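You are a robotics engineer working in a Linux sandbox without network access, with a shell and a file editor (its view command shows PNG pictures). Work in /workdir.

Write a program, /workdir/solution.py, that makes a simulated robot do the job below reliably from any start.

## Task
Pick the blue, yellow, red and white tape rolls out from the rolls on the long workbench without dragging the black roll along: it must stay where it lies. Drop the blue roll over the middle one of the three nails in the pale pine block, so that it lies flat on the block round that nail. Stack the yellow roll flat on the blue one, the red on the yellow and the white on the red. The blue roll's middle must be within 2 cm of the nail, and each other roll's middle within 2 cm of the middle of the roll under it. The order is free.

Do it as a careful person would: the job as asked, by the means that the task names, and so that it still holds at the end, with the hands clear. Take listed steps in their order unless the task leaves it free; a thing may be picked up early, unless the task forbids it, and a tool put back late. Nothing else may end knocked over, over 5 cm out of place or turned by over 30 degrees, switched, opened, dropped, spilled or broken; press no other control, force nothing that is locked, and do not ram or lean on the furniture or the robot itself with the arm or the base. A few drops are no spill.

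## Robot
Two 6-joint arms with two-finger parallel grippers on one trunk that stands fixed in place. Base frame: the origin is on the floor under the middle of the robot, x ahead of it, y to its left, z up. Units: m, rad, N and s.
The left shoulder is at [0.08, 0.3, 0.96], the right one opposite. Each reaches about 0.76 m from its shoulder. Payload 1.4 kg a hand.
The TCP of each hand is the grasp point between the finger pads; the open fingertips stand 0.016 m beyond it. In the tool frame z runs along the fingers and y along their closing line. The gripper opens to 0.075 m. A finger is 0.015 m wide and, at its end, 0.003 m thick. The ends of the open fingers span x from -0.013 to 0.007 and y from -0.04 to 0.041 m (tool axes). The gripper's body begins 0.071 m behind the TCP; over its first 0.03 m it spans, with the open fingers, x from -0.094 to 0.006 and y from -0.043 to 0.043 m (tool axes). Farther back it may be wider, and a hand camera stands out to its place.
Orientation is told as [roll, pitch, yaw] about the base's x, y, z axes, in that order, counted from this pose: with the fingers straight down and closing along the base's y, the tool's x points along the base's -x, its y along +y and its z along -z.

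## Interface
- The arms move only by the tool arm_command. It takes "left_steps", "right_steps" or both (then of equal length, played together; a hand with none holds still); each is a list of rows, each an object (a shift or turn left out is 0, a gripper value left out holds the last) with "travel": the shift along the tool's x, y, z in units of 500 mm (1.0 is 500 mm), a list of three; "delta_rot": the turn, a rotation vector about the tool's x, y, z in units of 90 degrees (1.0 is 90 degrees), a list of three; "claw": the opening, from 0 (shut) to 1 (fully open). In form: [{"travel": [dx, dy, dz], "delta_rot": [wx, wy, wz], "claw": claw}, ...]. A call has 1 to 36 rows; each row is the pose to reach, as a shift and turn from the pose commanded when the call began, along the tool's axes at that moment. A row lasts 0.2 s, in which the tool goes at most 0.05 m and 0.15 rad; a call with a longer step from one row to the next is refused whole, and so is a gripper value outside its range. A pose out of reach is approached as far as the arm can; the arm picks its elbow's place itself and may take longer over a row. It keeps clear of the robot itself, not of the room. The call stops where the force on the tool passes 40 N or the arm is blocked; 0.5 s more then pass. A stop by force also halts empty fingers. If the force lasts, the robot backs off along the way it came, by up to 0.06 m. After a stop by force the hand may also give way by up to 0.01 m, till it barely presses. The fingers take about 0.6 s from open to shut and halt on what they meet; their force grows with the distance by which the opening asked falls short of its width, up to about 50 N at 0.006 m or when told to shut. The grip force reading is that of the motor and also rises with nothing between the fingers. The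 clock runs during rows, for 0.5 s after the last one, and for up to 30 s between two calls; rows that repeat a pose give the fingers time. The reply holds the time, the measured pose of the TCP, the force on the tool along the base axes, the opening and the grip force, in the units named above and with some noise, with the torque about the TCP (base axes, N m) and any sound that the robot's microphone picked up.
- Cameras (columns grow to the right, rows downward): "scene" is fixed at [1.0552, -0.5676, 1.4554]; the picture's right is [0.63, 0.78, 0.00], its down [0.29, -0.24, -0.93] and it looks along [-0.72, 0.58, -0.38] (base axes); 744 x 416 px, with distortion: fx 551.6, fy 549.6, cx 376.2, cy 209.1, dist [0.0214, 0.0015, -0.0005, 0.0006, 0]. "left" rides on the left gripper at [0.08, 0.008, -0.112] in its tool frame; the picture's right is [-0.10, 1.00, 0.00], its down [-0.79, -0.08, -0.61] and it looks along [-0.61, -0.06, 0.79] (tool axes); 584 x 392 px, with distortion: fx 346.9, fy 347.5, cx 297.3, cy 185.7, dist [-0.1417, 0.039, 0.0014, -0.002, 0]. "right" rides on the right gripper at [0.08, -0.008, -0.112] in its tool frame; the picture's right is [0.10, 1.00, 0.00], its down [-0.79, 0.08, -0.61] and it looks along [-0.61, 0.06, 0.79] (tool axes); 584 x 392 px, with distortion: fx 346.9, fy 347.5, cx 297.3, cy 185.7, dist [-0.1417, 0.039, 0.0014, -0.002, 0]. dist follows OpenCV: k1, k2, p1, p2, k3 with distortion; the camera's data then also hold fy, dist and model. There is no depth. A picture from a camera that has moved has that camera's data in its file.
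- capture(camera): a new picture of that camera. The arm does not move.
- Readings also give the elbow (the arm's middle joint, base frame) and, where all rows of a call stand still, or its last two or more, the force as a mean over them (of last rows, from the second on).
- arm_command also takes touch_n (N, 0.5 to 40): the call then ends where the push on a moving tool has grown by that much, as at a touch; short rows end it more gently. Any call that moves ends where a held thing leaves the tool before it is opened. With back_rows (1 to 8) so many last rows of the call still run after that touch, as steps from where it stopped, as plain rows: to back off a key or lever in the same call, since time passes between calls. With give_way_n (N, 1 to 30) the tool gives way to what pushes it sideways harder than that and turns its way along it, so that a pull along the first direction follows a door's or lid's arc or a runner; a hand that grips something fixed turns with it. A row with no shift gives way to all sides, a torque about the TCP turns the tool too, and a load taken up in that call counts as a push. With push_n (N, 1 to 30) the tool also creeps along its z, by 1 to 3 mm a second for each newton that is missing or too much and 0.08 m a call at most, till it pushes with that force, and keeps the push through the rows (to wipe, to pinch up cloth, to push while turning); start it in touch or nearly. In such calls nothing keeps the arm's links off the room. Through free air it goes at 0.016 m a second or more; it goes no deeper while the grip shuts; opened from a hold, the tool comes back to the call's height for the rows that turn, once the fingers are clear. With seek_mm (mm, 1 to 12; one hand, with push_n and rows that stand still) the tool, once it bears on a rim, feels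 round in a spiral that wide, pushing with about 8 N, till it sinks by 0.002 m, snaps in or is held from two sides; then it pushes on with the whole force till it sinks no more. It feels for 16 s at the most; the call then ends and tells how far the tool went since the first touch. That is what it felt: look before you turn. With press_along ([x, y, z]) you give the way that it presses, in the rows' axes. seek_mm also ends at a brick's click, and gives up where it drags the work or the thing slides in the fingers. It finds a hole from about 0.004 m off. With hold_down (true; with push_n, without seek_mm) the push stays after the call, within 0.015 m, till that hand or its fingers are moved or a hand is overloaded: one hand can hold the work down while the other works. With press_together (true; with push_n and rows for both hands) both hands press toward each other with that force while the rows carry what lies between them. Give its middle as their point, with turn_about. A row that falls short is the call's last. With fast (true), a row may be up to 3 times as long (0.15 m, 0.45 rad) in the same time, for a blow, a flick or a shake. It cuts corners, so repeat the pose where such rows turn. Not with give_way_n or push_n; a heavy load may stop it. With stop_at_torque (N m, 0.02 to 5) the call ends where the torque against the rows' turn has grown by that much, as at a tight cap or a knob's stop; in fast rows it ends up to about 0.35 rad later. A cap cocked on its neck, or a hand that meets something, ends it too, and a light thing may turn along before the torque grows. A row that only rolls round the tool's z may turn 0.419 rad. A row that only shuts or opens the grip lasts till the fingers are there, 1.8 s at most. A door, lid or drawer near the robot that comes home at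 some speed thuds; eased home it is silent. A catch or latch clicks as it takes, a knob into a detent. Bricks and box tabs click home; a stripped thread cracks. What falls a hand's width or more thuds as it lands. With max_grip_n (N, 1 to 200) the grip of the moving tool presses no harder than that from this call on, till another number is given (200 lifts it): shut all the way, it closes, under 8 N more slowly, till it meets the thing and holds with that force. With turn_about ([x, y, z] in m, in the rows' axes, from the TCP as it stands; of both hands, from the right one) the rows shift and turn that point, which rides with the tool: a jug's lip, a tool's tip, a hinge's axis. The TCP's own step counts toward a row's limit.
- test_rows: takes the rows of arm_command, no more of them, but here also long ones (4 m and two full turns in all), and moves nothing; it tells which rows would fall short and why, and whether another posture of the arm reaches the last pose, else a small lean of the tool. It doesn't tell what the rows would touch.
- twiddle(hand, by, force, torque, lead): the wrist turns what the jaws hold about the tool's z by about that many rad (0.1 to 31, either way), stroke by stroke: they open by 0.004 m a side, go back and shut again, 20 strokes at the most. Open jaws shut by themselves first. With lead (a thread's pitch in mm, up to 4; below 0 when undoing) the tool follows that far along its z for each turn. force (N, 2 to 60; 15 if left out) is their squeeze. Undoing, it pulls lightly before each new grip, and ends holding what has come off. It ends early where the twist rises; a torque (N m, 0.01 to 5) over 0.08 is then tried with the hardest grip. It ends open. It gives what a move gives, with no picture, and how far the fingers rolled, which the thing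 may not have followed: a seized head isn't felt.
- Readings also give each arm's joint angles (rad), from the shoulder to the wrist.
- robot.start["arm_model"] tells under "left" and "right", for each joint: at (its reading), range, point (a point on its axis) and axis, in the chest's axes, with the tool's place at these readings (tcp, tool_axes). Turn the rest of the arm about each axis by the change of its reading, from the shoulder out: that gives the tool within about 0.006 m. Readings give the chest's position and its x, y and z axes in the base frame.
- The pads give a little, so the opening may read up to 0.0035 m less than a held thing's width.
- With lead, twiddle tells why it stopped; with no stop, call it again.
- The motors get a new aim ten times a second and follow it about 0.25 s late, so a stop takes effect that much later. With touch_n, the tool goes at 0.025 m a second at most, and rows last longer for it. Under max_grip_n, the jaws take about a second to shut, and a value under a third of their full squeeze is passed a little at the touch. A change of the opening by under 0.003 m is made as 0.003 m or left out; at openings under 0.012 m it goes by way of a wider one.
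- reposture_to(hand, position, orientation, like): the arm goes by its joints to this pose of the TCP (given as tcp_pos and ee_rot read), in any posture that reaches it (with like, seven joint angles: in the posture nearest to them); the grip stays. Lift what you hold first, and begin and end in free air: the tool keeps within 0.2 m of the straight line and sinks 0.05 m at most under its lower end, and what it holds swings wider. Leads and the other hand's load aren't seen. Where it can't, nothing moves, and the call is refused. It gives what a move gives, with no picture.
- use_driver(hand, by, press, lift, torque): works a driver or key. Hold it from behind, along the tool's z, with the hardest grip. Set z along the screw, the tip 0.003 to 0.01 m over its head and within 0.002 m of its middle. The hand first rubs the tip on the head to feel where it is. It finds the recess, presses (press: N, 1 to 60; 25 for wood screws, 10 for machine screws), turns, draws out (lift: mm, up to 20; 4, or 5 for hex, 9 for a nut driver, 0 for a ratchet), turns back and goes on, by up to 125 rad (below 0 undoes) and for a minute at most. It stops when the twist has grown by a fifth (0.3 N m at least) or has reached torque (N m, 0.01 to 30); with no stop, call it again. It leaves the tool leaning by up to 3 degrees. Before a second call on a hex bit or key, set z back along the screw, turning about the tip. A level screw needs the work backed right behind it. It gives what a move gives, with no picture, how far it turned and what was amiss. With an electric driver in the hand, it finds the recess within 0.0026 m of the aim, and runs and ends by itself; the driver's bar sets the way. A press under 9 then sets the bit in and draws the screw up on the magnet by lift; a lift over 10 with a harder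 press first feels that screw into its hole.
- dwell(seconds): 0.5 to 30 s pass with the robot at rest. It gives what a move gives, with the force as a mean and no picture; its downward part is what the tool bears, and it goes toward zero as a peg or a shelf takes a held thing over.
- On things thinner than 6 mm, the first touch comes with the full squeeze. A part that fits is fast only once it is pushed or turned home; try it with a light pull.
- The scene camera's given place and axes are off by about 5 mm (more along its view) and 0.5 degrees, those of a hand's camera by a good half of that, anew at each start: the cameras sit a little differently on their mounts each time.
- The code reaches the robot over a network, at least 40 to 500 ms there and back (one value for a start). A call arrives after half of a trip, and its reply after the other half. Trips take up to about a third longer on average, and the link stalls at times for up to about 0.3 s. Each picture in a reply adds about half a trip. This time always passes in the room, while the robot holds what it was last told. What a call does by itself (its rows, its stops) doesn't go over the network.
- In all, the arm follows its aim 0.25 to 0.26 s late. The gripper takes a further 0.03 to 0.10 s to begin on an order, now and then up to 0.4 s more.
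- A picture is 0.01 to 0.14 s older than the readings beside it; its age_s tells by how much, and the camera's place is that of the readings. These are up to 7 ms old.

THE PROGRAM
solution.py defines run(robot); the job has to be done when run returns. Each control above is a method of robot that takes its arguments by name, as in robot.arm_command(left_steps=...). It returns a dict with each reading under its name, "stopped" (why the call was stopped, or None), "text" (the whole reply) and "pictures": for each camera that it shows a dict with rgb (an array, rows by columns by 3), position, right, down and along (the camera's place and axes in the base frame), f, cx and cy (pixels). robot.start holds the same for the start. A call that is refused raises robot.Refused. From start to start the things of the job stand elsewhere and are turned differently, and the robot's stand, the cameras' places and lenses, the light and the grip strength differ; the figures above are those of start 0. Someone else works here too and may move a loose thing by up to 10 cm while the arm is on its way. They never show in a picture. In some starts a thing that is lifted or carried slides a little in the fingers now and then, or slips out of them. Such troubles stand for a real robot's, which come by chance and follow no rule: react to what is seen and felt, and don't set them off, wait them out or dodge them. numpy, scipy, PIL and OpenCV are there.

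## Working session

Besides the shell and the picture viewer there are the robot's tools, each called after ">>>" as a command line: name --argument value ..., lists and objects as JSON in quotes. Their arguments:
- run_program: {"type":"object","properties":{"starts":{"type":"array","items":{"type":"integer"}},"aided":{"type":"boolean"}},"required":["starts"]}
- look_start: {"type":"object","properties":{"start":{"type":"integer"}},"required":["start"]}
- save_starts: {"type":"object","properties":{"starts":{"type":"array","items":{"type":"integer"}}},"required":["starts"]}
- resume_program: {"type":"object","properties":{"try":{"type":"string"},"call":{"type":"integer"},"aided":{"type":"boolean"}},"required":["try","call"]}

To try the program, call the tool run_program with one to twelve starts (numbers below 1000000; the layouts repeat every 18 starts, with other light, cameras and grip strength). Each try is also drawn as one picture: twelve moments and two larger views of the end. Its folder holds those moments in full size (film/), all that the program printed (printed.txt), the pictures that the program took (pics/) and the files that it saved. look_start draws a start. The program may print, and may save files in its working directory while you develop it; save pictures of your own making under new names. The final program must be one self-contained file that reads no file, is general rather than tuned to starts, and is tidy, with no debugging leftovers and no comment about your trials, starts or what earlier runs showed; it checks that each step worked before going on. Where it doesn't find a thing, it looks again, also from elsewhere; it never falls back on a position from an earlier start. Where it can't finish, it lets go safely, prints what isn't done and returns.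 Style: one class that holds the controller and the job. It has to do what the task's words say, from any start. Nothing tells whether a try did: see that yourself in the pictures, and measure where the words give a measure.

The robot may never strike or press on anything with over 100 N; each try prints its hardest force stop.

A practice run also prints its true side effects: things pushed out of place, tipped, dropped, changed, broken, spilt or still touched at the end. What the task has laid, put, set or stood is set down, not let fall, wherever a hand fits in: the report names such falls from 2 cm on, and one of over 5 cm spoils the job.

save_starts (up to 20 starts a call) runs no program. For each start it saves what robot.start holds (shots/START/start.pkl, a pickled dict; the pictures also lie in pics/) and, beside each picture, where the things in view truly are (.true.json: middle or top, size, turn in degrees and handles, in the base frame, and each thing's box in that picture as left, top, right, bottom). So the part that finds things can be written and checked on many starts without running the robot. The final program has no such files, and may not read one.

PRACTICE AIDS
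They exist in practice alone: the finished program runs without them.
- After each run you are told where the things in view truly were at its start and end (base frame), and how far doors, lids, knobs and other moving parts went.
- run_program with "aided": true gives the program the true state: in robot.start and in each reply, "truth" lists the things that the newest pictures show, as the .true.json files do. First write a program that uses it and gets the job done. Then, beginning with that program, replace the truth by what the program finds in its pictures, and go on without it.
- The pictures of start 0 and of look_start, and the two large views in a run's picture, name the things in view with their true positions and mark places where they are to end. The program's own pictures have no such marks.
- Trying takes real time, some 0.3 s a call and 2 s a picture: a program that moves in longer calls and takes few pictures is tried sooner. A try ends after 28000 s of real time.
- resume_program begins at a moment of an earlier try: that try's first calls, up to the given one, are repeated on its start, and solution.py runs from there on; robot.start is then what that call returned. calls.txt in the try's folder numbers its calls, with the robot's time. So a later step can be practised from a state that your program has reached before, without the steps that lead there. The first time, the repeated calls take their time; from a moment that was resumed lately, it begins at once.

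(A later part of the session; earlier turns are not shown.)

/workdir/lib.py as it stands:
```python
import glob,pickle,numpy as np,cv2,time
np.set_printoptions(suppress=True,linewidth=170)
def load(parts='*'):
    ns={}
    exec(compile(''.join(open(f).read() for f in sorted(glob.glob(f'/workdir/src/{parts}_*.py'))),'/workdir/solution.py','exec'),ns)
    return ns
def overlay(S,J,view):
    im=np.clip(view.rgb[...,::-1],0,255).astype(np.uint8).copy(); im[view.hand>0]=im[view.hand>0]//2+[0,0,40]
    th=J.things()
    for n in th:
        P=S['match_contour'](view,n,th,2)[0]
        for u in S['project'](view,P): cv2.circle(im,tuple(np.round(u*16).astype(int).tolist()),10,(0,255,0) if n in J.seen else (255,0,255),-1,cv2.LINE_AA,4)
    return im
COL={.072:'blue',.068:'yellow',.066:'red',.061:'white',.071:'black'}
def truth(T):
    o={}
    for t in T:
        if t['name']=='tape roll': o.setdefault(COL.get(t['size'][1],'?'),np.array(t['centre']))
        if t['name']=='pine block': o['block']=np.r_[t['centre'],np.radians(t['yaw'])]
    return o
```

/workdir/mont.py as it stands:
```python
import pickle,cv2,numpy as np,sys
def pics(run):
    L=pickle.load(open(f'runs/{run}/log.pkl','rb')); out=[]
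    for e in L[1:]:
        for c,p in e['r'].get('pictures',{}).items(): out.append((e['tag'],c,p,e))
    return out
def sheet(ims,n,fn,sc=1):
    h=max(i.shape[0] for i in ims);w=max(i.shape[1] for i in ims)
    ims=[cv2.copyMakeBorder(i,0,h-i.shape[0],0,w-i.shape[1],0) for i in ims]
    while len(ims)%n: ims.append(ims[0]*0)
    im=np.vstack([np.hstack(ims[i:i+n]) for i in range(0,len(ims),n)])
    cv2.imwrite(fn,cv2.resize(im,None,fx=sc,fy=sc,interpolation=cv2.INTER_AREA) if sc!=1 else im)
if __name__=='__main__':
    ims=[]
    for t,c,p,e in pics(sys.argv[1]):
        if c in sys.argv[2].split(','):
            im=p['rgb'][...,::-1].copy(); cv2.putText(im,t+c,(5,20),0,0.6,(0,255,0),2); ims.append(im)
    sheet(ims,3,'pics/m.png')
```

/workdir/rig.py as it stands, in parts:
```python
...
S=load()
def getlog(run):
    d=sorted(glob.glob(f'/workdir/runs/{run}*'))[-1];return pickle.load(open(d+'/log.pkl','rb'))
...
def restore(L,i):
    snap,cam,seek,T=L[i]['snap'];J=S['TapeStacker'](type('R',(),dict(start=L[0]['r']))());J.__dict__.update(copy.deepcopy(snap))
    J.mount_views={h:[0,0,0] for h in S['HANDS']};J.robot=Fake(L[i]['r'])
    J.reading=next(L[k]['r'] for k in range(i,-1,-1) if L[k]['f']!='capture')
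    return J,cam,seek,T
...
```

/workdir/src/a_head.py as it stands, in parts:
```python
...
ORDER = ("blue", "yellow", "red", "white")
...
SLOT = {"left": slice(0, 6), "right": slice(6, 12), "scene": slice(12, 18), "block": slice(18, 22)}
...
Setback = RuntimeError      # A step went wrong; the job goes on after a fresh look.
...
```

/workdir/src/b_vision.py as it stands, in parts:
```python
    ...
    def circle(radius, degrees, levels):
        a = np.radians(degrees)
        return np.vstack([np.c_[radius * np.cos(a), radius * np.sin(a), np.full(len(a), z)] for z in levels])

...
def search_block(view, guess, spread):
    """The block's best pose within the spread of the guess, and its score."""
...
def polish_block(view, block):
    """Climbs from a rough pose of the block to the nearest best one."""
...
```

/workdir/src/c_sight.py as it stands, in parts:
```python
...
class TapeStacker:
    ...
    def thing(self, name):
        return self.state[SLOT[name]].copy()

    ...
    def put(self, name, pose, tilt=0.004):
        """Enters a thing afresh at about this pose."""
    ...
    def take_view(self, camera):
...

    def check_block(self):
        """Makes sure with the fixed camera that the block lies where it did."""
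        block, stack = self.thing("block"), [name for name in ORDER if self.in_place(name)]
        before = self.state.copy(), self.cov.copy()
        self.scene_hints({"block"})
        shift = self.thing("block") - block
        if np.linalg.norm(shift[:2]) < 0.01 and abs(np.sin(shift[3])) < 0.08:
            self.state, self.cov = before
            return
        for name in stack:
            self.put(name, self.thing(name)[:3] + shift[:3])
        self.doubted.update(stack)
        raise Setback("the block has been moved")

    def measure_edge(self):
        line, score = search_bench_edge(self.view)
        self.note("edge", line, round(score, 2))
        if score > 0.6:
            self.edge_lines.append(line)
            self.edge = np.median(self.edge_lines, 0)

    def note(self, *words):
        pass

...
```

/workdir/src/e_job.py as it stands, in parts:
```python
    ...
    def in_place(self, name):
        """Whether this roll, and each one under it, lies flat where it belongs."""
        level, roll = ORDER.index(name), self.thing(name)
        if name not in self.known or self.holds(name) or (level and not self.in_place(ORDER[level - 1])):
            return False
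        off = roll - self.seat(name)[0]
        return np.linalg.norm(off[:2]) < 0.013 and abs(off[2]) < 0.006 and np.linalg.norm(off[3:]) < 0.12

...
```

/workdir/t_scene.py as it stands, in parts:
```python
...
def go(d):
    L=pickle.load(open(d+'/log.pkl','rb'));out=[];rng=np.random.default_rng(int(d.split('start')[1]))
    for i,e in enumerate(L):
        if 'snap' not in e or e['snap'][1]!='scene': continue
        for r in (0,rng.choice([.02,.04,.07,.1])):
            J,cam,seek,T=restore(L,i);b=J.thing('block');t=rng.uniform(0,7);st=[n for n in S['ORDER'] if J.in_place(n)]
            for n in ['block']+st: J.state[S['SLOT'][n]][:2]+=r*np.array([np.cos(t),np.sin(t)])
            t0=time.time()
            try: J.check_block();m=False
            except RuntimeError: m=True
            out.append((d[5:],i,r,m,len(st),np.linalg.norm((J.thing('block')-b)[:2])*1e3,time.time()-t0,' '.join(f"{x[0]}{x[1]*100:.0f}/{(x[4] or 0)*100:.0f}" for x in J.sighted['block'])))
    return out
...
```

```bash
cd /workdir; python3 - <<'E'
s=open('src/c_sight.py').read()
a=s.index("    def check_block(self");b=s.index("    def measure_edge(")
s=s[:a]+'''    def check_block(self):
        """Makes sure with the fixed camera that the block lies where it did, and keeps that camera true to it."""
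        view, block = self.take_view("scene"), self.thing("block")
        here, here_score = polish_block(view, block)
        there, score = search_block(view, block, [0.11, 0.11, 0, np.pi / 2])
        self.sighted = {"block": [["h", here_score, 0, here, 0], ["t", score, 0, there, 0]]}
        self.note("scene %.2f %.2f" % (here_score, score), np.round((here - block) * 1000), np.round((there - block) * 1000))
        if score > max(here_score + 0.25, 0.8) and np.linalg.norm(np.r_[there[:2] - block[:2], 0.1 * np.sin(there[3] - block[3])]) > 0.012:
            stack = [name for name in ORDER if self.in_place(name)]
            self.put("block", there)
            for name in stack:
                self.put(name, self.thing(name)[:3] + self.thing("block")[:3] - block[:3])
            self.doubted.update(stack, ["block"])
            raise Setback("the block has been moved")
        if here_score > 0.7:
            self.state[SLOT["scene"]][3:] += 0.7 * (block - here)[:3]

'''+s[b:]
open('src/c_sight.py','w').write(s)
s=open('t_scene.py').read()
s=s.replace("""            J,cam,seek,T=restore(L,i);b=""","""            J,cam,seek,T=restore(L,i)
            if sc is not None: J.state[12:18]+=sc
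            s0=J.thing('scene');b=""").replace("out=[];","out=[];sc=np.zeros(6);").replace("            out.append(","            if not r: sc=sc+J.thing('scene')-s0\n            out.append(")
open('t_scene.py','w').write(s)
E
python3 t_scene.py 012 | sed 's/np.float64//g' | cut -c1-170 | head -44
```

```text
0 stack 0 22 alarm 0 err>8 0 | 0 stack 1 22 alarm 0 err>8 0 | 0 stack 2 50 alarm 1 err>8 1 | 0 stack 3 24 alarm 0 err>8 0 | 
0.02 stack 0 3 alarm 2 err>8 1 | 0.02 stack 1 6 alarm 1 err>8 5 | 0.02 stack 2 10 alarm 5 err>8 6 | 0.02 stack 3 3 alarm 2 err>8 1 | 
0.04 stack 0 4 alarm 4 err>8 1 | 0.04 stack 1 7 alarm 6 err>8 5 | 0.04 stack 2 13 alarm 10 err>8 7 | 0.04 stack 3 7 alarm 6 err>8 2 | 
0.07 stack 0 5 alarm 5 err>8 2 | 0.07 stack 1 2 alarm 2 err>8 2 | 0.07 stack 2 9 alarm 6 err>8 4 | 0.07 stack 3 4 alarm 2 err>8 4 | 
0.1 stack 0 10 alarm 9 err>8 4 | 0.1 stack 1 7 alarm 7 err>8 3 | 0.1 stack 2 18 alarm 12 err>8 8 | 0.1 stack 3 10 alarm 5 err>8 5 | 
dt 0.30092262211492504
('012_start10', 15, 0, False, 0, (0.0), 0.2974367141723633, 'h191/0 t191/0')
('012_start10', 128, 0, False, 3, (0.0), 0.3002490997314453, 'h84/0 t84/0')
('012_start12', 14, 0, False, 0, (0.0), 0.27953100204467773, 'h178/0 t178/0')
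('012_start12', 137, 0, False, 3, (0.0), 0.29288530349731445, 'h80/0 t80/0')
('012_start13', 111, 0, True, 2, (108.68387800286986), 0.3031039237976074, 'h59/0 t99/0')
('012_start14', 98, 0, False, 2, (0.0), 0.30570340156555176, 'h109/0 t111/0')
('012_start15', 65, 0, False, 2, (0.0), 0.3091449737548828, 'h103/0 t103/0')
('012_start17', 28, 0, False, 0, (0.0), 0.3095858097076416, 'h162/0 t162/0')
('012_start2', 14, 0, False, 0, (0.0), 0.31748342514038086, 'h183/0 t184/0')
('012_start2', 130, 0, False, 3, (0.0), 0.312222957611084, 'h135/0 t135/0')
('012_start5', 127, 0, False, 2, (0.0), 0.36809635162353516, 'h66/0 t62/0')
('012_start8', 53, 0, False, 1, (0.0), 0.2932584285736084, 'h133/0 t133/0')
('012_start9', 37, 0, False, 1, (0.0), 0.2745182514190674, 'h149/0 t150/0')
('012_start9', 155, 0, False, 3, (0.0), 0.26993703842163086, 'h123/0 t123/0')
BAD ('012_start10', 53, (0.02), False, 1, (20.000000000000046), 0.29222726821899414, 'h73/0 t71/0')
BAD ('012_start10', 65, (0.02), False, 2, (20.000000000000032), 0.30733823776245117, 'h108/0 t108/0')
BAD ('012_start10', 92, (0.02), False, 2, (20.000000000000018), 0.30533266067504883, 'h13/0 t73/0')
BAD ('012_start10', 105, (0.1), False, 2, (100.00000000000004), 0.3003103733062744, 'h1/0 t71/0')
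BAD ('012_start10', 115, (0.1), False, 3, (99.99999999999999), 0.307511568069458, 'h11/0 t71/0')
BAD ('012_start10', 128, (0.02), False, 3, (20.00000000000001), 0.28975582122802734, 'h69/0 t78/0')
BAD ('012_start11', 109, (0.1), True, 1, (8.027617303205268), 0.30077457427978516, 'h-13/0 t82/0')
BAD ('012_start11', 134, (0.04), True, 2, (97.06606970640865), 0.30238914489746094, 'h-1/0 t89/0')
BAD ('012_start11', 160, (0.1), False, 3, (99.99999999999999), 0.30510425567626953, 'h14/0 t61/0')
BAD ('012_start12', 27, (0.04), True, 0, (8.978001982937194), 0.29054951667785645, 'h46/0 t113/0')
BAD ('012_start12', 38, (0.04), True, 1, (8.027563040375354), 0.28902411460876465, 'h14/0 t131/0')
BAD ('012_start12', 52, (0.02), False, 1, (20.000000000000036), 0.3036844730377197, 'h20/0 t65/0')
BAD ('012_start12', 88, (0.04), True, 2, (10.839533082548876), 0.301621675491333, 'h-7/0 t103/0')
BAD ('012_start12', 102, (0.04), False, 2, (39.99999999999998), 0.2995309829711914, 'h-15/0 t61/0')
BAD ('012_start12', 117, (0.07), True, 3, (10.5815537240887), 0.29553651809692383, 'h5/0 t104/0')
BAD ('012_start12', 137, (0.07), False, 3, (70.0), 0.2967209815979004, 'h10/0 t48/0')
BAD ('012_start13', 14, (0.1), True, 0, (15.433357188929692), 0.295712947845459, 'h-5/0 t150/0')
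BAD ('012_start13', 28, (0.1), False, 0, (100.0), 0.29749536514282227, 'h20/0 t71/0')
BAD ('012_start13', 38, (0.1), True, 1, (62.13344840154045), 0.29241132736206055, 'h-14/0 t91/0')
BAD ('012_start13', 51, (0.1), True, 1, (85.56461176192619), 0.30239391326904297, 'h-4/0 t86/0')
BAD ('012_start13', 62, (0.1), True, 2, (49.6289409542304), 0.3003218173980713, 'h-29/0 t82/0')
BAD ('012_start13', 75, (0.04), False, 2, (40.000000000000036), 0.29163336753845215, 'h34/0 t53/0')
BAD ('012_start13', 89, (0.07), False, 2, (69.99999999999997), 0.30277395248413086, 'h22/0 t64/0')
BAD ('012_start13', 102, (0.04), False, 2, (40.00000000000001), 0.29603147506713867, 'h32/0 t67/0')
```

```bash
cd /workdir; cat > t_x.py <<'E'
from rig import *
ims=[]
for a in sys.argv[1:]:
    r,i=a.split(':');L=getlog(r);J,cam,seek,T=restore(L,int(i));J.view=v=J.take_view('scene');b=J.thing('block')
    im=np.ascontiguousarray(J.robot.r['pictures'][cam]['rgb'][...,::-1]);u=S['project'](v,b[:3]).astype(int);o=u-[100,75];o=np.maximum(o,0)
    im=cv2.resize(im[o[1]:o[1]+134,o[0]:o[0]+200],(400,268),interpolation=cv2.INTER_CUBIC)
    for P in S['project'](v,np.r_[S['block_edges'](b,v.eye)[0][::3],S['nail_feet'](b)]): cv2.circle(im,tuple(((P-o+.5)*2-.5).round().astype(int).tolist()),1,(255,0,0),-1)
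    ims.append(im)
sheet(ims,3,'pics/m.png',1)
E
python3 t_x.py 012_start13:14 012_start13:28 012_start13:111 012_start12:137 012_start10:105 012_start11:160
```

```text
(no output)
```

View /workdir/pics/m.png

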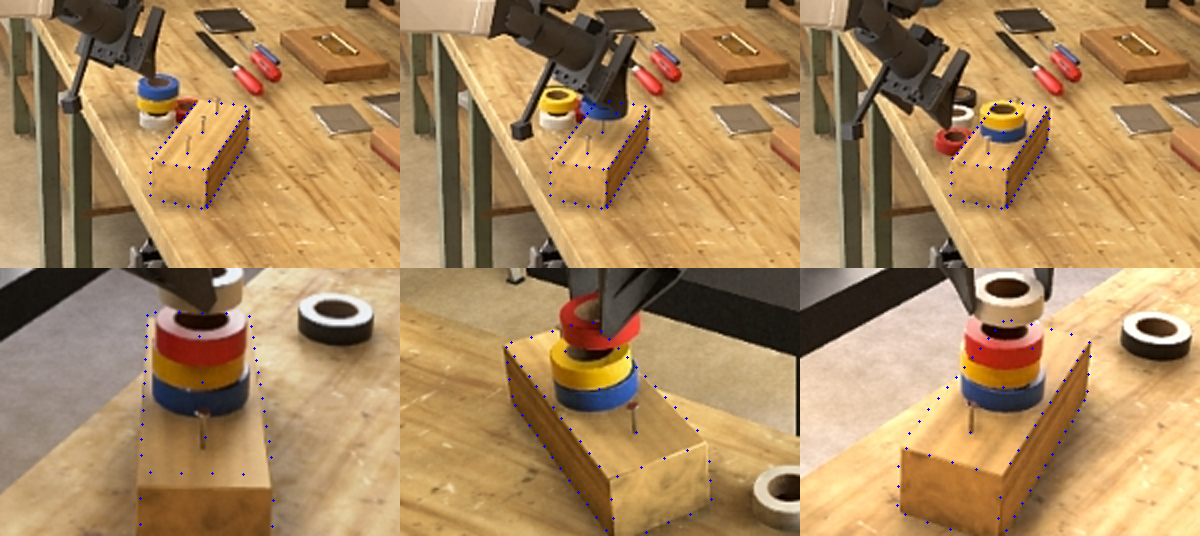

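```bash
cd /workdir && wc -l src/* && cat src/a_head.py src/b_vision.py
```

```text
  145 src/a_head.py
  376 src/b_vision.py
   92 src/b_zplan.py
  288 src/c_sight.py
  143 src/d_motion.py
  323 src/e_job.py
 1367 total
"""Stack the blue, yellow, red and white tape rolls round the middle nail of the pine block.

Sight: every picture is matched against models of the rolls, the block and its nails.  One
Kalman filter holds their places together with the pose error of each camera, so a hand is
steered by where it truly is rather than by where its motors read it.

Motion: the work lies near the end of the arms' reach, so a hand must lean, and it has to keep
that lean from pick to place for the roll to stay flat.  A planner picks the hand, the lean and
the headings that keep clear of everything; where none serves both ends, the roll is set down
on a free spot of the bench and gripped anew.
"""
from contextlib import suppress
from types import SimpleNamespace

import cv2
import numpy as np
from scipy.sparse import coo_matrix
from scipy.sparse.csgraph import dijkstra
from scipy.spatial.transform import Rotation

# The things of the job (m).
ORDER = ("blue", "yellow", "red", "white")
RADIUS = {"blue": 0.0329, "yellow": 0.0314, "red": 0.0302, "white": 0.0282, "black": 0.0324}
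BORE = {"blue": 0.0199, "yellow": 0.0186, "red": 0.0182, "white": 0.0166, "black": 0.0192}
THINGS = ("block", *RADIUS)
ROLL_H = 0.019
BEVEL = 0.001
BLOCK = np.array([0.22, 0.08, 0.06])
NAIL_PITCH = 0.07
NAIL_H = 0.025
BENCH_Z = 0.93
BENCH_THICK = 0.04

# The robot (m, rad).  WRIST leads from the crossing of the last two joints to the TCP, in tool axes.
HANDS = ("left", "right")
UP = np.array([0.0, 0.0, 1.0])
TOOL_DOWN = np.diag([-1.0, 1.0, -1.0])
FULL_OPEN = 0.075
SHOULDER_OUT, UPPER_ARM, FOREARM, WRIST_LINK = 0.02, 0.264, 0.2523, 0.0743
FOREARM_CRANK, WRIST_RANGE = 0.24, 1.53
WRIST = np.array([0.045, 0, 0.1657])
CAMERA_RADIUS = 0.012
FRICTION_PLAY = np.array([0.015, 0.009, 0.024])
SIGHT_LINE = np.array([-0.39, 0, 0.92])

# The grip: fingertips this far above the roll's foot, its middle this far ahead of the TCP.
TIP_GAP = 0.006
GRIP_AHEAD = 0.005
GRIP_TOLERANCE = np.array([0.004, 0.002, 0.0025])
STAND_OFF = 0.09
LIFT = 0.02
LEANS = np.radians(np.arange(30, 83, 2.5))
SWERVES = np.radians(np.arange(-50, 51, 5))

# Outline of a finger as its camera sees it: tool x, distance outside the pad, tool z.
FINGER_OUTLINE = np.array([
    [-26.9, 0.4, -12], [-21.4, 0.4, -3], [-14.6, 0.4, 6], [-7.6, 0.4, 13.5], [-5.3, 0.4, 15.8],
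    [5.8, 0.4, 16], [5.8, 3.0, 16], [5.8, 3.5, 13.5], [5.8, 5.6, 2], [5.8, 6.8, -6],
    [5.8, 9.6, -16], [5.8, 14.9, -28]]) / 1000
FINGER_ROOT = np.array([[6.4, 23, -50], [6.4, 25, -66], [-55, 25, -66], [-55, 0.4, -58]]) / 1000

# Filter state.  Camera: turn (own axes), shift.  Block: middle, yaw.  Roll: middle, tilt.
SLOT = {"left": slice(0, 6), "right": slice(6, 12), "scene": slice(12, 18), "block": slice(18, 22)}
SLOT.update({name: slice(22 + 5 * i, 27 + 5 * i) for i, name in enumerate(RADIUS)})
STATE_SIZE = 47

Setback = RuntimeError      # A step went wrong; the job goes on after a fresh look.
Impasse = LookupError       # There is no way on.


# ---------------------------------------------------------------------------------- geometry

def turn(vector):
    vector = np.asarray(vector, float)
    return Rotation.from_rotvec(vector.reshape(-1, 3)).as_matrix().reshape(vector.shape + (3,))


def turn_vector(matrix):
    return Rotation.from_matrix(matrix).as_rotvec()


def unit(v):
    return v / np.maximum(np.linalg.norm(v, axis=-1, keepdims=True), 1e-12)


def ramp(value, zero, one):
    return np.clip((value - zero) / (one - zero), 0, 1)


def grid(*axes):
    return np.stack(np.meshgrid(*axes, indexing="ij"), -1).reshape(-1, len(axes))


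def span(half, step):
    return np.arange(-int(half / step + 0.5), int(half / step + 0.5) + 1) * step


def along(points, pitch):
    """Evenly spaced samples of a polyline, with the direction at each."""
    samples, directions = [], []
    for a, b in zip(points[:-1], points[1:]):
        count = max(1, round(np.linalg.norm(b - a) / pitch))
        samples.append(a + np.outer((np.arange(count) + 0.5) / count, b - a))
        directions.append(np.tile(unit(b - a), (count, 1)))
    return np.vstack(samples), np.vstack(directions)


def roll_axis(roll):
    return turn([roll[3], roll[4], 0]) @ UP


def tilt_of(axis):
    return (unit(np.cross(UP, axis)) * np.arccos(np.clip(axis[2], -1, 1)))[:2]


def nail_feet(block):
    way = np.array([np.cos(block[3]), np.sin(block[3]), 0])
    return block[:3] + UP * BLOCK[2] / 2 + np.outer([-1, 0, 1], way) * NAIL_PITCH


def slab_crossing(start, step, half):
    step = np.where(np.abs(step) < 1e-9, 1e-9, step)
    a, b = (-half - start) / step, (half - start) / step
    return np.minimum(a, b), np.maximum(a, b)


def behind(points, eye, name, thing):
    """Which of the points the named thing hides from the eye."""
    if name == "bench":
        share = (points[..., 0] - thing[0] - thing[1] * points[..., 1]) / np.maximum(points[..., 0] - eye[0], 1e-6)
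        return (share > 0) & (share < 1) & (points[..., 2] + share * (eye[2] - points[..., 2]) < BENCH_Z - 0.001)
    if name == "block":
        axes = turn(UP * thing[3])
        near, far = slab_crossing((points - thing[:3]) @ axes, (eye - points) @ axes, BLOCK / 2 - 0.001)
        near, far = near.max(-1), far.min(-1)
    else:
        axes = turn([thing[3], thing[4], 0])
        start, step = (points - thing[:3]) @ axes, (eye - points) @ axes
        near, far = slab_crossing(start[..., 2], step[..., 2], ROLL_H / 2 - 0.001)
        a = (step[..., :2] ** 2).sum(-1) + 1e-12
        b = (start[..., :2] * step[..., :2]).sum(-1)
        root = np.sqrt(np.maximum(b * b - a * ((start[..., :2] ** 2).sum(-1) - (RADIUS[name] + 0.001) ** 2), 0))
        near, far = np.maximum(near, (-b - root) / a), np.minimum(far, (-b + root) / a)
    return np.maximum(near, 0) < np.minimum(far, 1)


# ---------------------------------------------------------------------------------- pictures

def make_view(picture):
    u, _, vt = np.linalg.svd(np.c_[picture["right"], picture["down"], picture["along"]])
    rgb = cv2.GaussianBlur(np.asarray(picture["rgb"], np.float32), (0, 0), 0.7)
    lab = cv2.cvtColor(rgb / 255, cv2.COLOR_RGB2Lab)
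    place = np.array(picture["position"], float)
    return SimpleNamespace(
        rgb=rgb, lab=lab, pale=0.5 * lab[..., 0] + lab[..., 2], size=np.array(rgb.shape[1::-1]),
        f=np.array([picture["f"], picture.get("fy", picture["f"])]), c=np.array([picture["cx"], picture["cy"]]),
        k=np.array(picture.get("dist", np.zeros(5))), read_axes=u @ vt, read_eye=place, axes=u @ vt, eye=place,
        hand=np.zeros(rgb.shape[:2], np.uint8), colours=None)


def project(view, points):
    q = (points - view.eye) @ view.axes
    depth = np.maximum(q[..., 2], 1e-3)
    x, y, k = q[..., 0] / depth, q[..., 1] / depth, view.k
    r = np.minimum(x * x + y * y, 3)
    gain = 1 + r * (k[0] + r * (k[1] + r * k[4]))
    return np.stack([x * gain + 2 * k[2] * x * y + k[3] * (r + 2 * x * x),
                     y * gain + 2 * k[3] * x * y + k[2] * (r + 2 * y * y)], -1) * view.f + view.c


def sample(image, pixels):
    """Interpolated values of an image; zero outside it."""
    flat = np.clip(pixels, -9, 9999).reshape(-1, 2).astype(np.float32)
    rows = np.pad(flat, ((0, 512 - len(flat) % 512), (0, 0))).reshape(-1, 512, 2)
    values = cv2.remap(image, rows, None, cv2.INTER_LINEAR)
    return values.reshape(-1, *image.shape[2:])[:len(flat)].reshape(pixels.shape[:-1] + image.shape[2:])


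def in_sight(view, pixels, border=2):
    return ((pixels > border) & (pixels < view.size - 1 - border)).all(-1) & (sample(view.hand, pixels) == 0)


def image_normals(view, points, directions):
    pixels = project(view, points)
    tangents = unit(project(view, points + 1e-4 * directions) - pixels)
    return pixels, tangents[..., ::-1] * [1, -1]


def profiles(image, pixels, normals, offsets):
    """Image values across an edge at each of its samples, averaged a little along it."""
    line = pixels[:, None] + normals[:, None] * offsets[..., None]
    side = normals[:, None, ::-1] * [1, -1]
    return (sample(image, line - side) + sample(image, line) + sample(image, line + side)) / 3


def tints(view):
    """Each pixel's redness, blueness and lightness, on a log scale."""
    log = np.log(view.rgb + 12)
    return np.stack([log[..., 0] - log[..., 1], log[..., 2] - log[..., 1], log[..., 1]], -1)


def bench_tint(view):
    """The tint of the bench's wood in this view, and how many samples that rests on."""
    pixels = project(view, grid(np.arange(0.5, 0.85, 0.01), np.arange(-0.4, 0.5, 0.01), [BENCH_Z]))
    values = sample(tints(view), pixels[in_sight(view, pixels)])
    values = values[(values[:, 0] > 0.04) & (values[:, 0] < 0.4) & (values[:, 1] < -0.2) & (values[:, 1] > -0.75)]
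    return (np.median(values, 0) if len(values) else np.array([0.2, -0.45, 5.1])), len(values)


def colour_maps(view, wood):
    """How much each pixel looks like each roll and like wood, judged against the bench's own tint."""
    (red, blue, light), (wood_red, wood_blue, wood_light) = np.moveaxis(tints(view), -1, 0), wood
    cool, wood_cool = blue - red, min(wood_blue - wood_red, -0.35)
    maps = {"blue": ramp(cool, 0.08, 0.35) * ramp(blue, 0.05, 0.18),
            "red": ramp(red - wood_red, 0.25, 0.5) * ramp(blue + red, -0.1, 0.2),
            "yellow": ramp(wood_blue - blue - 1.5 * np.maximum(red - wood_red, 0), 0.08, 0.26)}
    plain = 1 - np.maximum.reduce(list(maps.values()))
    maps["white"] = plain * ramp(cool / wood_cool, 0.78, 0.5) * ramp(light - wood_light, -0.6, -0.3)
    maps["black"] = plain * ramp(light - wood_light, -0.5, -0.8) * ramp(cool / wood_cool, 1.2, 0.9)
    maps["wood"] = plain * ramp(cool / wood_cool, 0.45, 0.65) * ramp(red / max(wood_red, 0.08), 0.2, 0.5)
    return {name: (m * (view.hand == 0)).astype(np.float32) for name, m in maps.items()}


# ---------------------------------------------------------------------------------- searching

def roll_scores(view, name, middles, axis, things):
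    """How well a roll of this colour would explain the picture at each of the middles."""
    own = view.colours[name]
    cover = np.maximum.reduce([view.colours[other] for other in RADIUS if other != name] + [view.hand > 0])
    inside = np.where(own > 0.5, 2 * own - 1, (2 * own - 1) * (1 - cover)).astype(np.float32)
    outer, bore, half, gap = RADIUS[name], BORE[name], ROLL_H / 2, 0.003

    to_eye = view.eye - middles
    height = to_eye @ axis
    front = unit(to_eye - np.outer(height, axis))
    frame = np.stack([front, np.cross(axis, front), np.outer(np.where(height < 0, -1, 1), axis)], 1)

    def circle(radius, degrees, levels):
        a = np.radians(degrees)
        return np.vstack([np.c_[radius * np.cos(a), radius * np.sin(a), np.full(len(a), z)] for z in levels])

    def placed(local):
        return middles[:, None] + local @ frame

    arc, whole = np.arange(-70, 71, 20), np.arange(0, 360, 22.5)
    surface = placed(np.r_[circle(outer, np.arange(-75, 76, 15), [-0.6 * half, 0, 0.6 * half]),
                           circle((outer + bore) / 2, whole, [half])])
    far_rim = np.where((np.abs(height) > half + gap)[:, None, None],
                       placed(circle(outer + gap, arc + 180, [half + gap])), placed(circle(outer, arc, [half + gap])))
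    around = np.concatenate([far_rim, placed(circle(outer + gap, arc, [-half - gap])),
                             placed(circle(outer + 1.3 * gap, [-88, -80, 80, 88], [-0.5 * half, 0.5 * half]))], 1)
    hole = placed(circle(0.5 * bore, whole[::2], [half]))
    votes = sample(inside, project(view, surface))
    for solid in {"bench", "block"} & set(things):
        votes[behind(surface, view.eye, solid, things[solid])] = 0
    steep = ramp((np.abs(height) - half) / np.linalg.norm(to_eye, axis=1), 0.12, 0.3)
    return (votes.mean(1) - 1.5 * sample(own, project(view, around)).mean(1)
            - 0.5 * steep * sample(own, project(view, hole)).mean(1))


def search_roll(view, name, middles, axis, things):
    """The best of the middles for this roll, refined, and its score."""
    pixels = project(view, middles)
    half = view.f[0] * RADIUS[name] / np.linalg.norm(middles - view.eye, axis=1) * 0.8
    table = cv2.integral(view.colours[name])
    (u0, v0), (u1, v1) = (np.clip(pixels + s * half[:, None] * [1, 0.6], 0, view.size).astype(int).T for s in (-1, 1))
    filled = (table[v1, u1] - table[v0, u1] - table[v1, u0] + table[v0, u0]) / (2.4 * half ** 2)
    middles = middles[filled > 0.1]
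    if not len(middles):
        return None, 0.0
    middles = middles[::1 + len(middles) // 25000]
    best = middles[roll_scores(view, name, middles, axis, things).argmax()]
    for step in (0.003, 0.001):
        middles = best + grid(*[span(2 * step, step)] * 3)
        scores = roll_scores(view, name, middles, axis, things)
        best = middles[scores > scores.max() - 0.015].mean(0)
    return np.r_[best, tilt_of(axis)], scores.max()


def search_tilted_roll(view, name, middles, axes, things):
    """The best pose of a roll among these middles and axes, refined, and its score."""
    scores = np.array([roll_scores(view, name, middles, axis, things) for axis in axes])
    found = [search_roll(view, name, middles[[scores[i].argmax()]], axes[i], things) for i in scores.max(1).argsort()[-4:]]
    return max(found, key=lambda pair: pair[1])


def nail_scores(view, feet):
    """How much the picture shows a thin dull pin standing on each of the feet."""
    points = feet[..., None, :] + np.outer(np.linspace(0.2, 0.85, 5), UP) * NAIL_H
    pixels, normals = image_normals(view, points, UP)
    width = 1.6 + view.f[0] * 0.002 / np.linalg.norm(points - view.eye, axis=-1)
    middle, a, b = (sample(view.pale, pixels + s * normals * width[..., None]) for s in (0, -1, 1))
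    dip = (np.minimum(a, b) - middle) / (0.15 * np.maximum(np.minimum(a, b), 30))
    return (np.clip(dip, -0.3, 1) * in_sight(view, pixels, 6)).mean(-1)


def block_edges(block, eye):
    """Samples of the block's edges that face the eye, with their directions."""
    axes = turn(UP * block[3])
    facing = (eye - block[:3]) @ axes
    parts = [np.zeros((2, 0, 3))]
    for i, j, k in ((0, 1, 2), (1, 0, 2), (2, 0, 1)):
        for a, b in grid([-1, 1], [-1, 1]):
            if a * facing[j] > BLOCK[j] / 2 or b * facing[k] > BLOCK[k] / 2:
                middle = block[:3] + axes[:, j] * a * BLOCK[j] / 2 + axes[:, k] * b * BLOCK[k] / 2
                parts.append(along(middle + np.outer([-1, 1], axes[:, i]) * (BLOCK[i] / 2 - 0.003), 0.006))
    return np.vstack([p for p, _ in parts]), np.vstack([d for _, d in parts])


def edge_scores(view, points, directions):
    """How much the picture shows an edge through each point in its direction."""
    pixels, normals = image_normals(view, points, directions)
    steps = []
    for way in (normals, normals[..., ::-1] * [1, -1]):
        change = sample(view.lab, pixels + 2 * way) - sample(view.lab, pixels - 2 * way)
        steps.append(np.linalg.norm(change, axis=-1))
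    return np.clip((steps[0] - steps[1]) / 6, -1, 1) * in_sight(view, pixels, 4)


def block_score(view, block):
    return (nail_scores(view, nail_feet(block)).mean()
            + edge_scores(view, *block_edges(block, view.eye)).mean())


def search_block(view, guess, spread):
    """The block's best pose within the spread of the guess, and its score."""
    step = 0.002
    rim = int(NAIL_PITCH / step) + 1
    xs, ys, zs, yaws = (g + span(s, d) for g, s, d in zip(guess, spread, (step, step, 0.007, 0.035)))
    wide = [np.arange(-rim, len(a) + rim) * step + a[0] for a in (xs, ys)]
    shifts = np.round(NAIL_PITCH / step * np.c_[np.cos(yaws), np.sin(yaws)]).astype(int)
    chosen = [guess]
    for z in zs:
        nails = nail_scores(view, grid(*wide, [z + BLOCK[2] / 2])).reshape(len(wide[0]), -1).astype(np.float32)
        nails += cv2.dilate(nails, np.ones((2, 2), np.uint8))
        sums = np.array([sum(nails[rim + s * i:rim + s * i + len(xs), rim + s * j:rim + s * j + len(ys)]
                             for s in (-1, 0, 1)) for i, j in shifts])
        for _ in range(min(40, 6 + sums.size // 4000)):
            k, i, j = np.unravel_index(sums.argmax(), sums.shape)
            chosen.append(np.array([xs[i], ys[j], z, yaws[k]]))
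            sums[max(k - 2, 0):k + 3, max(i - 3, 0):i + 4, max(j - 3, 0):j + 4] = -9
    chosen.sort(key=lambda block: -block_score(view, block))
    return max((polish_block(view, block) for block in chosen[:3]), key=lambda found: found[1])


def polish_block(view, block):
    """Climbs from a rough pose of the block to the nearest best one."""
    ray = unit(block[:3] - view.eye)
    moves = np.r_[np.diag([1, 1, 1, 10]), [np.r_[ray * 1.5, 0]], [np.r_[unit(ray * [1, 1, 0]) * 1.5, 0]]]
    start, score = block, block_score(view, block)
    for step in (0.004, 0.002, 0.002, 0.001, 0.001):
        for move in np.r_[moves, -moves]:
            trial = block + step * move
            trial_score = block_score(view, trial) if abs(trial[2] - start[2]) < 0.008 else -1
            if trial_score > score:
                block, score = trial, trial_score
    return block, score


def search_bench_edge(view):
    """The bench's front edge as x at y = 0 and its slope, and the score of that line."""
    lines = grid(np.arange(0.38, 0.66, 0.002), span(0.12, 0.01))
    ys = np.arange(-0.45, 0.45, 0.01)
    top = np.stack(np.broadcast_arrays(lines[:, :1] + lines[:, 1:] * ys, ys, BENCH_Z), -1)
    upper, lower = (project(view, top - UP * (BENCH_THICK + d)) for d in (-0.005, 0.005))
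    seen = in_sight(view, upper) & in_sight(view, lower)
    ends = (sample(view.colours["wood"], upper) - sample(view.colours["wood"], lower)) * seen
    crease = edge_scores(view, top, np.array([0.0, 1.0, 0.0]))
    scores = (ends + 0.4 * crease).sum(1) / np.maximum(seen.sum(1), 25)
    return lines[scores.argmax()], scores.max()


# ---------------------------------------------------------------------------------- contour fitting

def roll_contour(name, roll, eye):
    """Samples of the roll's outline and bore as the eye sees them: points, directions, outward ways."""
    axis = roll_axis(roll)
    height = (eye - roll[:3]) @ axis
    axis, height = axis * np.sign(height + 1e-9), abs(height)
    flat = eye - roll[:3] - axis * height
    front = unit(flat)
    side = np.cross(axis, front)
    edge = np.arccos(min(RADIUS[name] / np.linalg.norm(flat), 0.9))
    near, far = np.linspace(-edge, edge, 27)[1:-1], np.linspace(edge, 2 * np.pi - edge, 27)[1:-1]
    half = ROLL_H / 2 - BEVEL
    parts = []

    def rim(angles, radius, level, lean, bevel):
        radial = np.outer(np.cos(angles), front) + np.outer(np.sin(angles), side)
        points, directions = roll[:3] + radius * radial + level * axis, np.cross(axis, radial)
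        outward = unit(np.cross(directions, points - eye))
        outward *= np.sign((outward * (radial * lean[0] + axis * lean[1])).sum(1))[:, None]
        parts.append((points + bevel * outward, directions, outward))

    rim(near, RADIUS[name] - BEVEL, -half, (1, -1), BEVEL)
    rim(far if height > half else near, RADIUS[name] - BEVEL, half, (1, 1), BEVEL)
    if height - half > 0.12 * np.linalg.norm(flat):
        rim(np.arange(24) * np.pi / 12, BORE[name], ROLL_H / 2, (-1, 0), 0)
    for angle in (-edge, edge):
        radial = np.cos(angle) * front + np.sin(angle) * side
        points = roll[:3] + RADIUS[name] * radial + np.outer(np.linspace(-0.85, 0.85, 12) * half, axis)
        parts.append((points, np.tile(axis, (12, 1)), np.tile(radial, (12, 1))))
    return [np.vstack(column) for column in zip(*parts)]


def best_offsets(strength, offsets, reach):
    """Where each profile peaks, favouring the expected place, and how far that peak is trusted."""
    index = (strength * np.exp(-0.5 * (offsets / reach) ** 2)).argmax(1)
    peak = np.take_along_axis(strength, index[:, None], 1)[:, 0]
    return offsets[index], np.clip(peak, 0, 1) * (np.abs(offsets[index]) < reach - 0.1)


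def hidden(points, eye, name, things):
    return np.logical_or.reduce([behind(points, eye, other, things[other]) for other in things if other != name])


def contour_profiles(view, name, things, offsets, zoom):
    """The visible samples of a thing: points, image normals, weights, and their edge strength at each offset.

    The offsets count in pixels that are zoom times as large as the picture's.
    """
    thing = things[name]
    if name == "block":
        points, directions = block_edges(thing, view.eye)
        pins = (nail_feet(thing)[:, None] + np.outer(np.linspace(0.12, 0.8, 12), UP) * NAIL_H).reshape(-1, 3)
        is_pin = np.arange(len(points) + len(pins)) >= len(points)
        points, directions = np.r_[points, pins], np.r_[directions, np.tile(UP, (len(pins), 1))]
        pixels, normals = image_normals(view, points, directions)
    else:
        points, directions, outward = roll_contour(name, thing, view.eye)
        pixels, normals = image_normals(view, points, directions)
        normals *= np.sign(((project(view, points + 1e-4 * outward) - pixels) * normals).sum(1))[:, None]
    margin = normals * (min(offsets[-1], 9) * zoom + 1)
    seen = in_sight(view, pixels + margin) & in_sight(view, pixels - margin) & ~hidden(points, view.eye, name, things)
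    points, pixels, normals = points[seen], pixels[seen], normals[seen]

    def across(image, shift):
        return profiles(image, pixels, normals, offsets * zoom + shift)

    step = np.linalg.norm(across(view.lab, 0.75 * zoom) - across(view.lab, -0.75 * zoom), axis=-1) / 8
    if name == "block":
        is_pin = is_pin[seen]
        width = 1.2 + view.f[0] * 0.0015 / np.linalg.norm(points - view.eye, axis=1, keepdims=True)
        core = sum(across(view.pale, s * width) for s in (-0.3, 0, 0.3)) / 3
        a, b = (across(view.pale, s * (width + 0.5)) for s in (-1, 1))
        step[is_pin] = np.maximum((a + b) / 2 - core - 0.3 * np.abs(a - b), 0)[is_pin] / 6
        return points, normals, np.where(is_pin, 1.5, 0.6), step
    contrast = across(view.colours[name], -2.5 * zoom) - across(view.colours[name], 2.5 * zoom)
    trust = 0.35 if name in ("white", "black") else 0.15
    return points, normals, np.ones(len(points)), step * np.clip(contrast + trust, 0.7 * trust, 0.8) / 0.8


def match_contour(view, name, things, reach, zoom):
    """The visible samples of a thing: points, image normals, the offsets at which the picture shows them, weights."""
    offsets = span(reach, 0.25)
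    points, normals, weights, strength = contour_profiles(view, name, things, offsets, zoom)
    found, trust = best_offsets(strength, offsets, reach)
    return points, normals, found, weights * trust


def pixel_gradient(view, points, normals):
    """How far each point's image moves along its normal when the point moves along x, y and z."""
    moved = project(view, points[:, None] + 1e-5 * np.eye(3)) - project(view, points)[:, None]
    return (moved * normals[:, None]).sum(-1) / 1e-5


def camera_jacobian(view, points, gradient):
    return np.c_[-np.cross(points - view.eye, gradient) @ view.axes, -gradient]


def state_jacobian(view, camera, name, thing, points, gradient):
    """The gradient of each point's measure with respect to the whole filter state."""
    jacobian = np.zeros((len(points), STATE_SIZE))
    jacobian[:, SLOT[camera]] = camera_jacobian(view, points, gradient)
    if name == "block":
        spins = UP[None]
    else:
        tilt = np.r_[thing[3:], 0]
        spins = turn_vector(turn(tilt + 1e-5 * np.eye(3)[:2]) @ turn(-tilt)) / 1e-5
    jacobian[:, SLOT[name]] = np.c_[gradient, np.cross(points - thing[:3], gradient) @ spins.T]
    return jacobian


def finger_points(points, opening, side):
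    return (points + [0, opening / 2, 0]) * [1, side, 1]


def fit_mount(views, given):
    """The camera's true pose on its hand, from the outline of the open fingers in these views."""
    parts = [along(finger_points(FINGER_OUTLINE, FULL_OPEN, side)[::side], 0.002) for side in (-1, 1)]
    points, directions = np.vstack([p for p, _ in parts]), np.vstack([d for _, d in parts])
    view = SimpleNamespace(**{**vars(views[0]), "eye": given[0], "axes": given[1]})
    pixels, normals = image_normals(view, points, directions)
    tips = project(view, np.array([[0, -0.04, 0], [0, 0.04, 0]]))
    if (normals * (pixels - tips[(points[:, 1] > 0).astype(int)])).sum() < 0:
        directions = -directions
    pale = np.mean([v.pale for v in views], 0)
    prior = np.diag(1 / np.array([0.005] * 3 + [0.003] * 3) ** 2)
    error = np.zeros(6)
    for reach in (18, 14, 10, 7, 5, 3, 2, 2):
        pixels, normals = image_normals(view, points, directions)
        offsets = span(reach, 0.25)
        rise = profiles(pale, pixels, normals, offsets + 0.75) - profiles(pale, pixels, normals, offsets - 0.75)
        found, weights = best_offsets(rise / 10, offsets, reach)
        weights /= 1 + (found / (0.3 * reach)) ** 2
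        jacobian = camera_jacobian(view, points, pixel_gradient(view, points, normals))
        error += np.linalg.solve(prior + jacobian.T * weights @ jacobian, jacobian.T @ (weights * found) - prior @ error)
        view.eye, view.axes = given[0] + error[3:], given[1] @ turn(error[:3])
    return (view.eye, view.axes), weights.mean()


def hand_mask(view, mount, opening, margin):
    """The pixels that the camera's own gripper covers."""
    local = SimpleNamespace(**{**vars(view), "eye": mount[0], "axes": mount[1]})
    shapes = [finger_points(np.r_[FINGER_OUTLINE, FINGER_ROOT], opening, side) for side in (-1, 1)]
    shapes.append(np.array([[0.006, -0.064, -0.062], [0.006, 0.064, -0.062], [0, 0.064, -0.1], [0, -0.064, -0.1]]))
    mask = np.zeros_like(view.hand)
    for shape in shapes:
        cv2.fillPoly(mask, [np.round(project(local, along(np.r_[shape, shape[:1]], 0.003)[0])).astype(np.int32)], 1)
    return cv2.dilate(mask, cv2.getStructuringElement(cv2.MORPH_ELLIPSE, (2 * margin + 1,) * 2))
```

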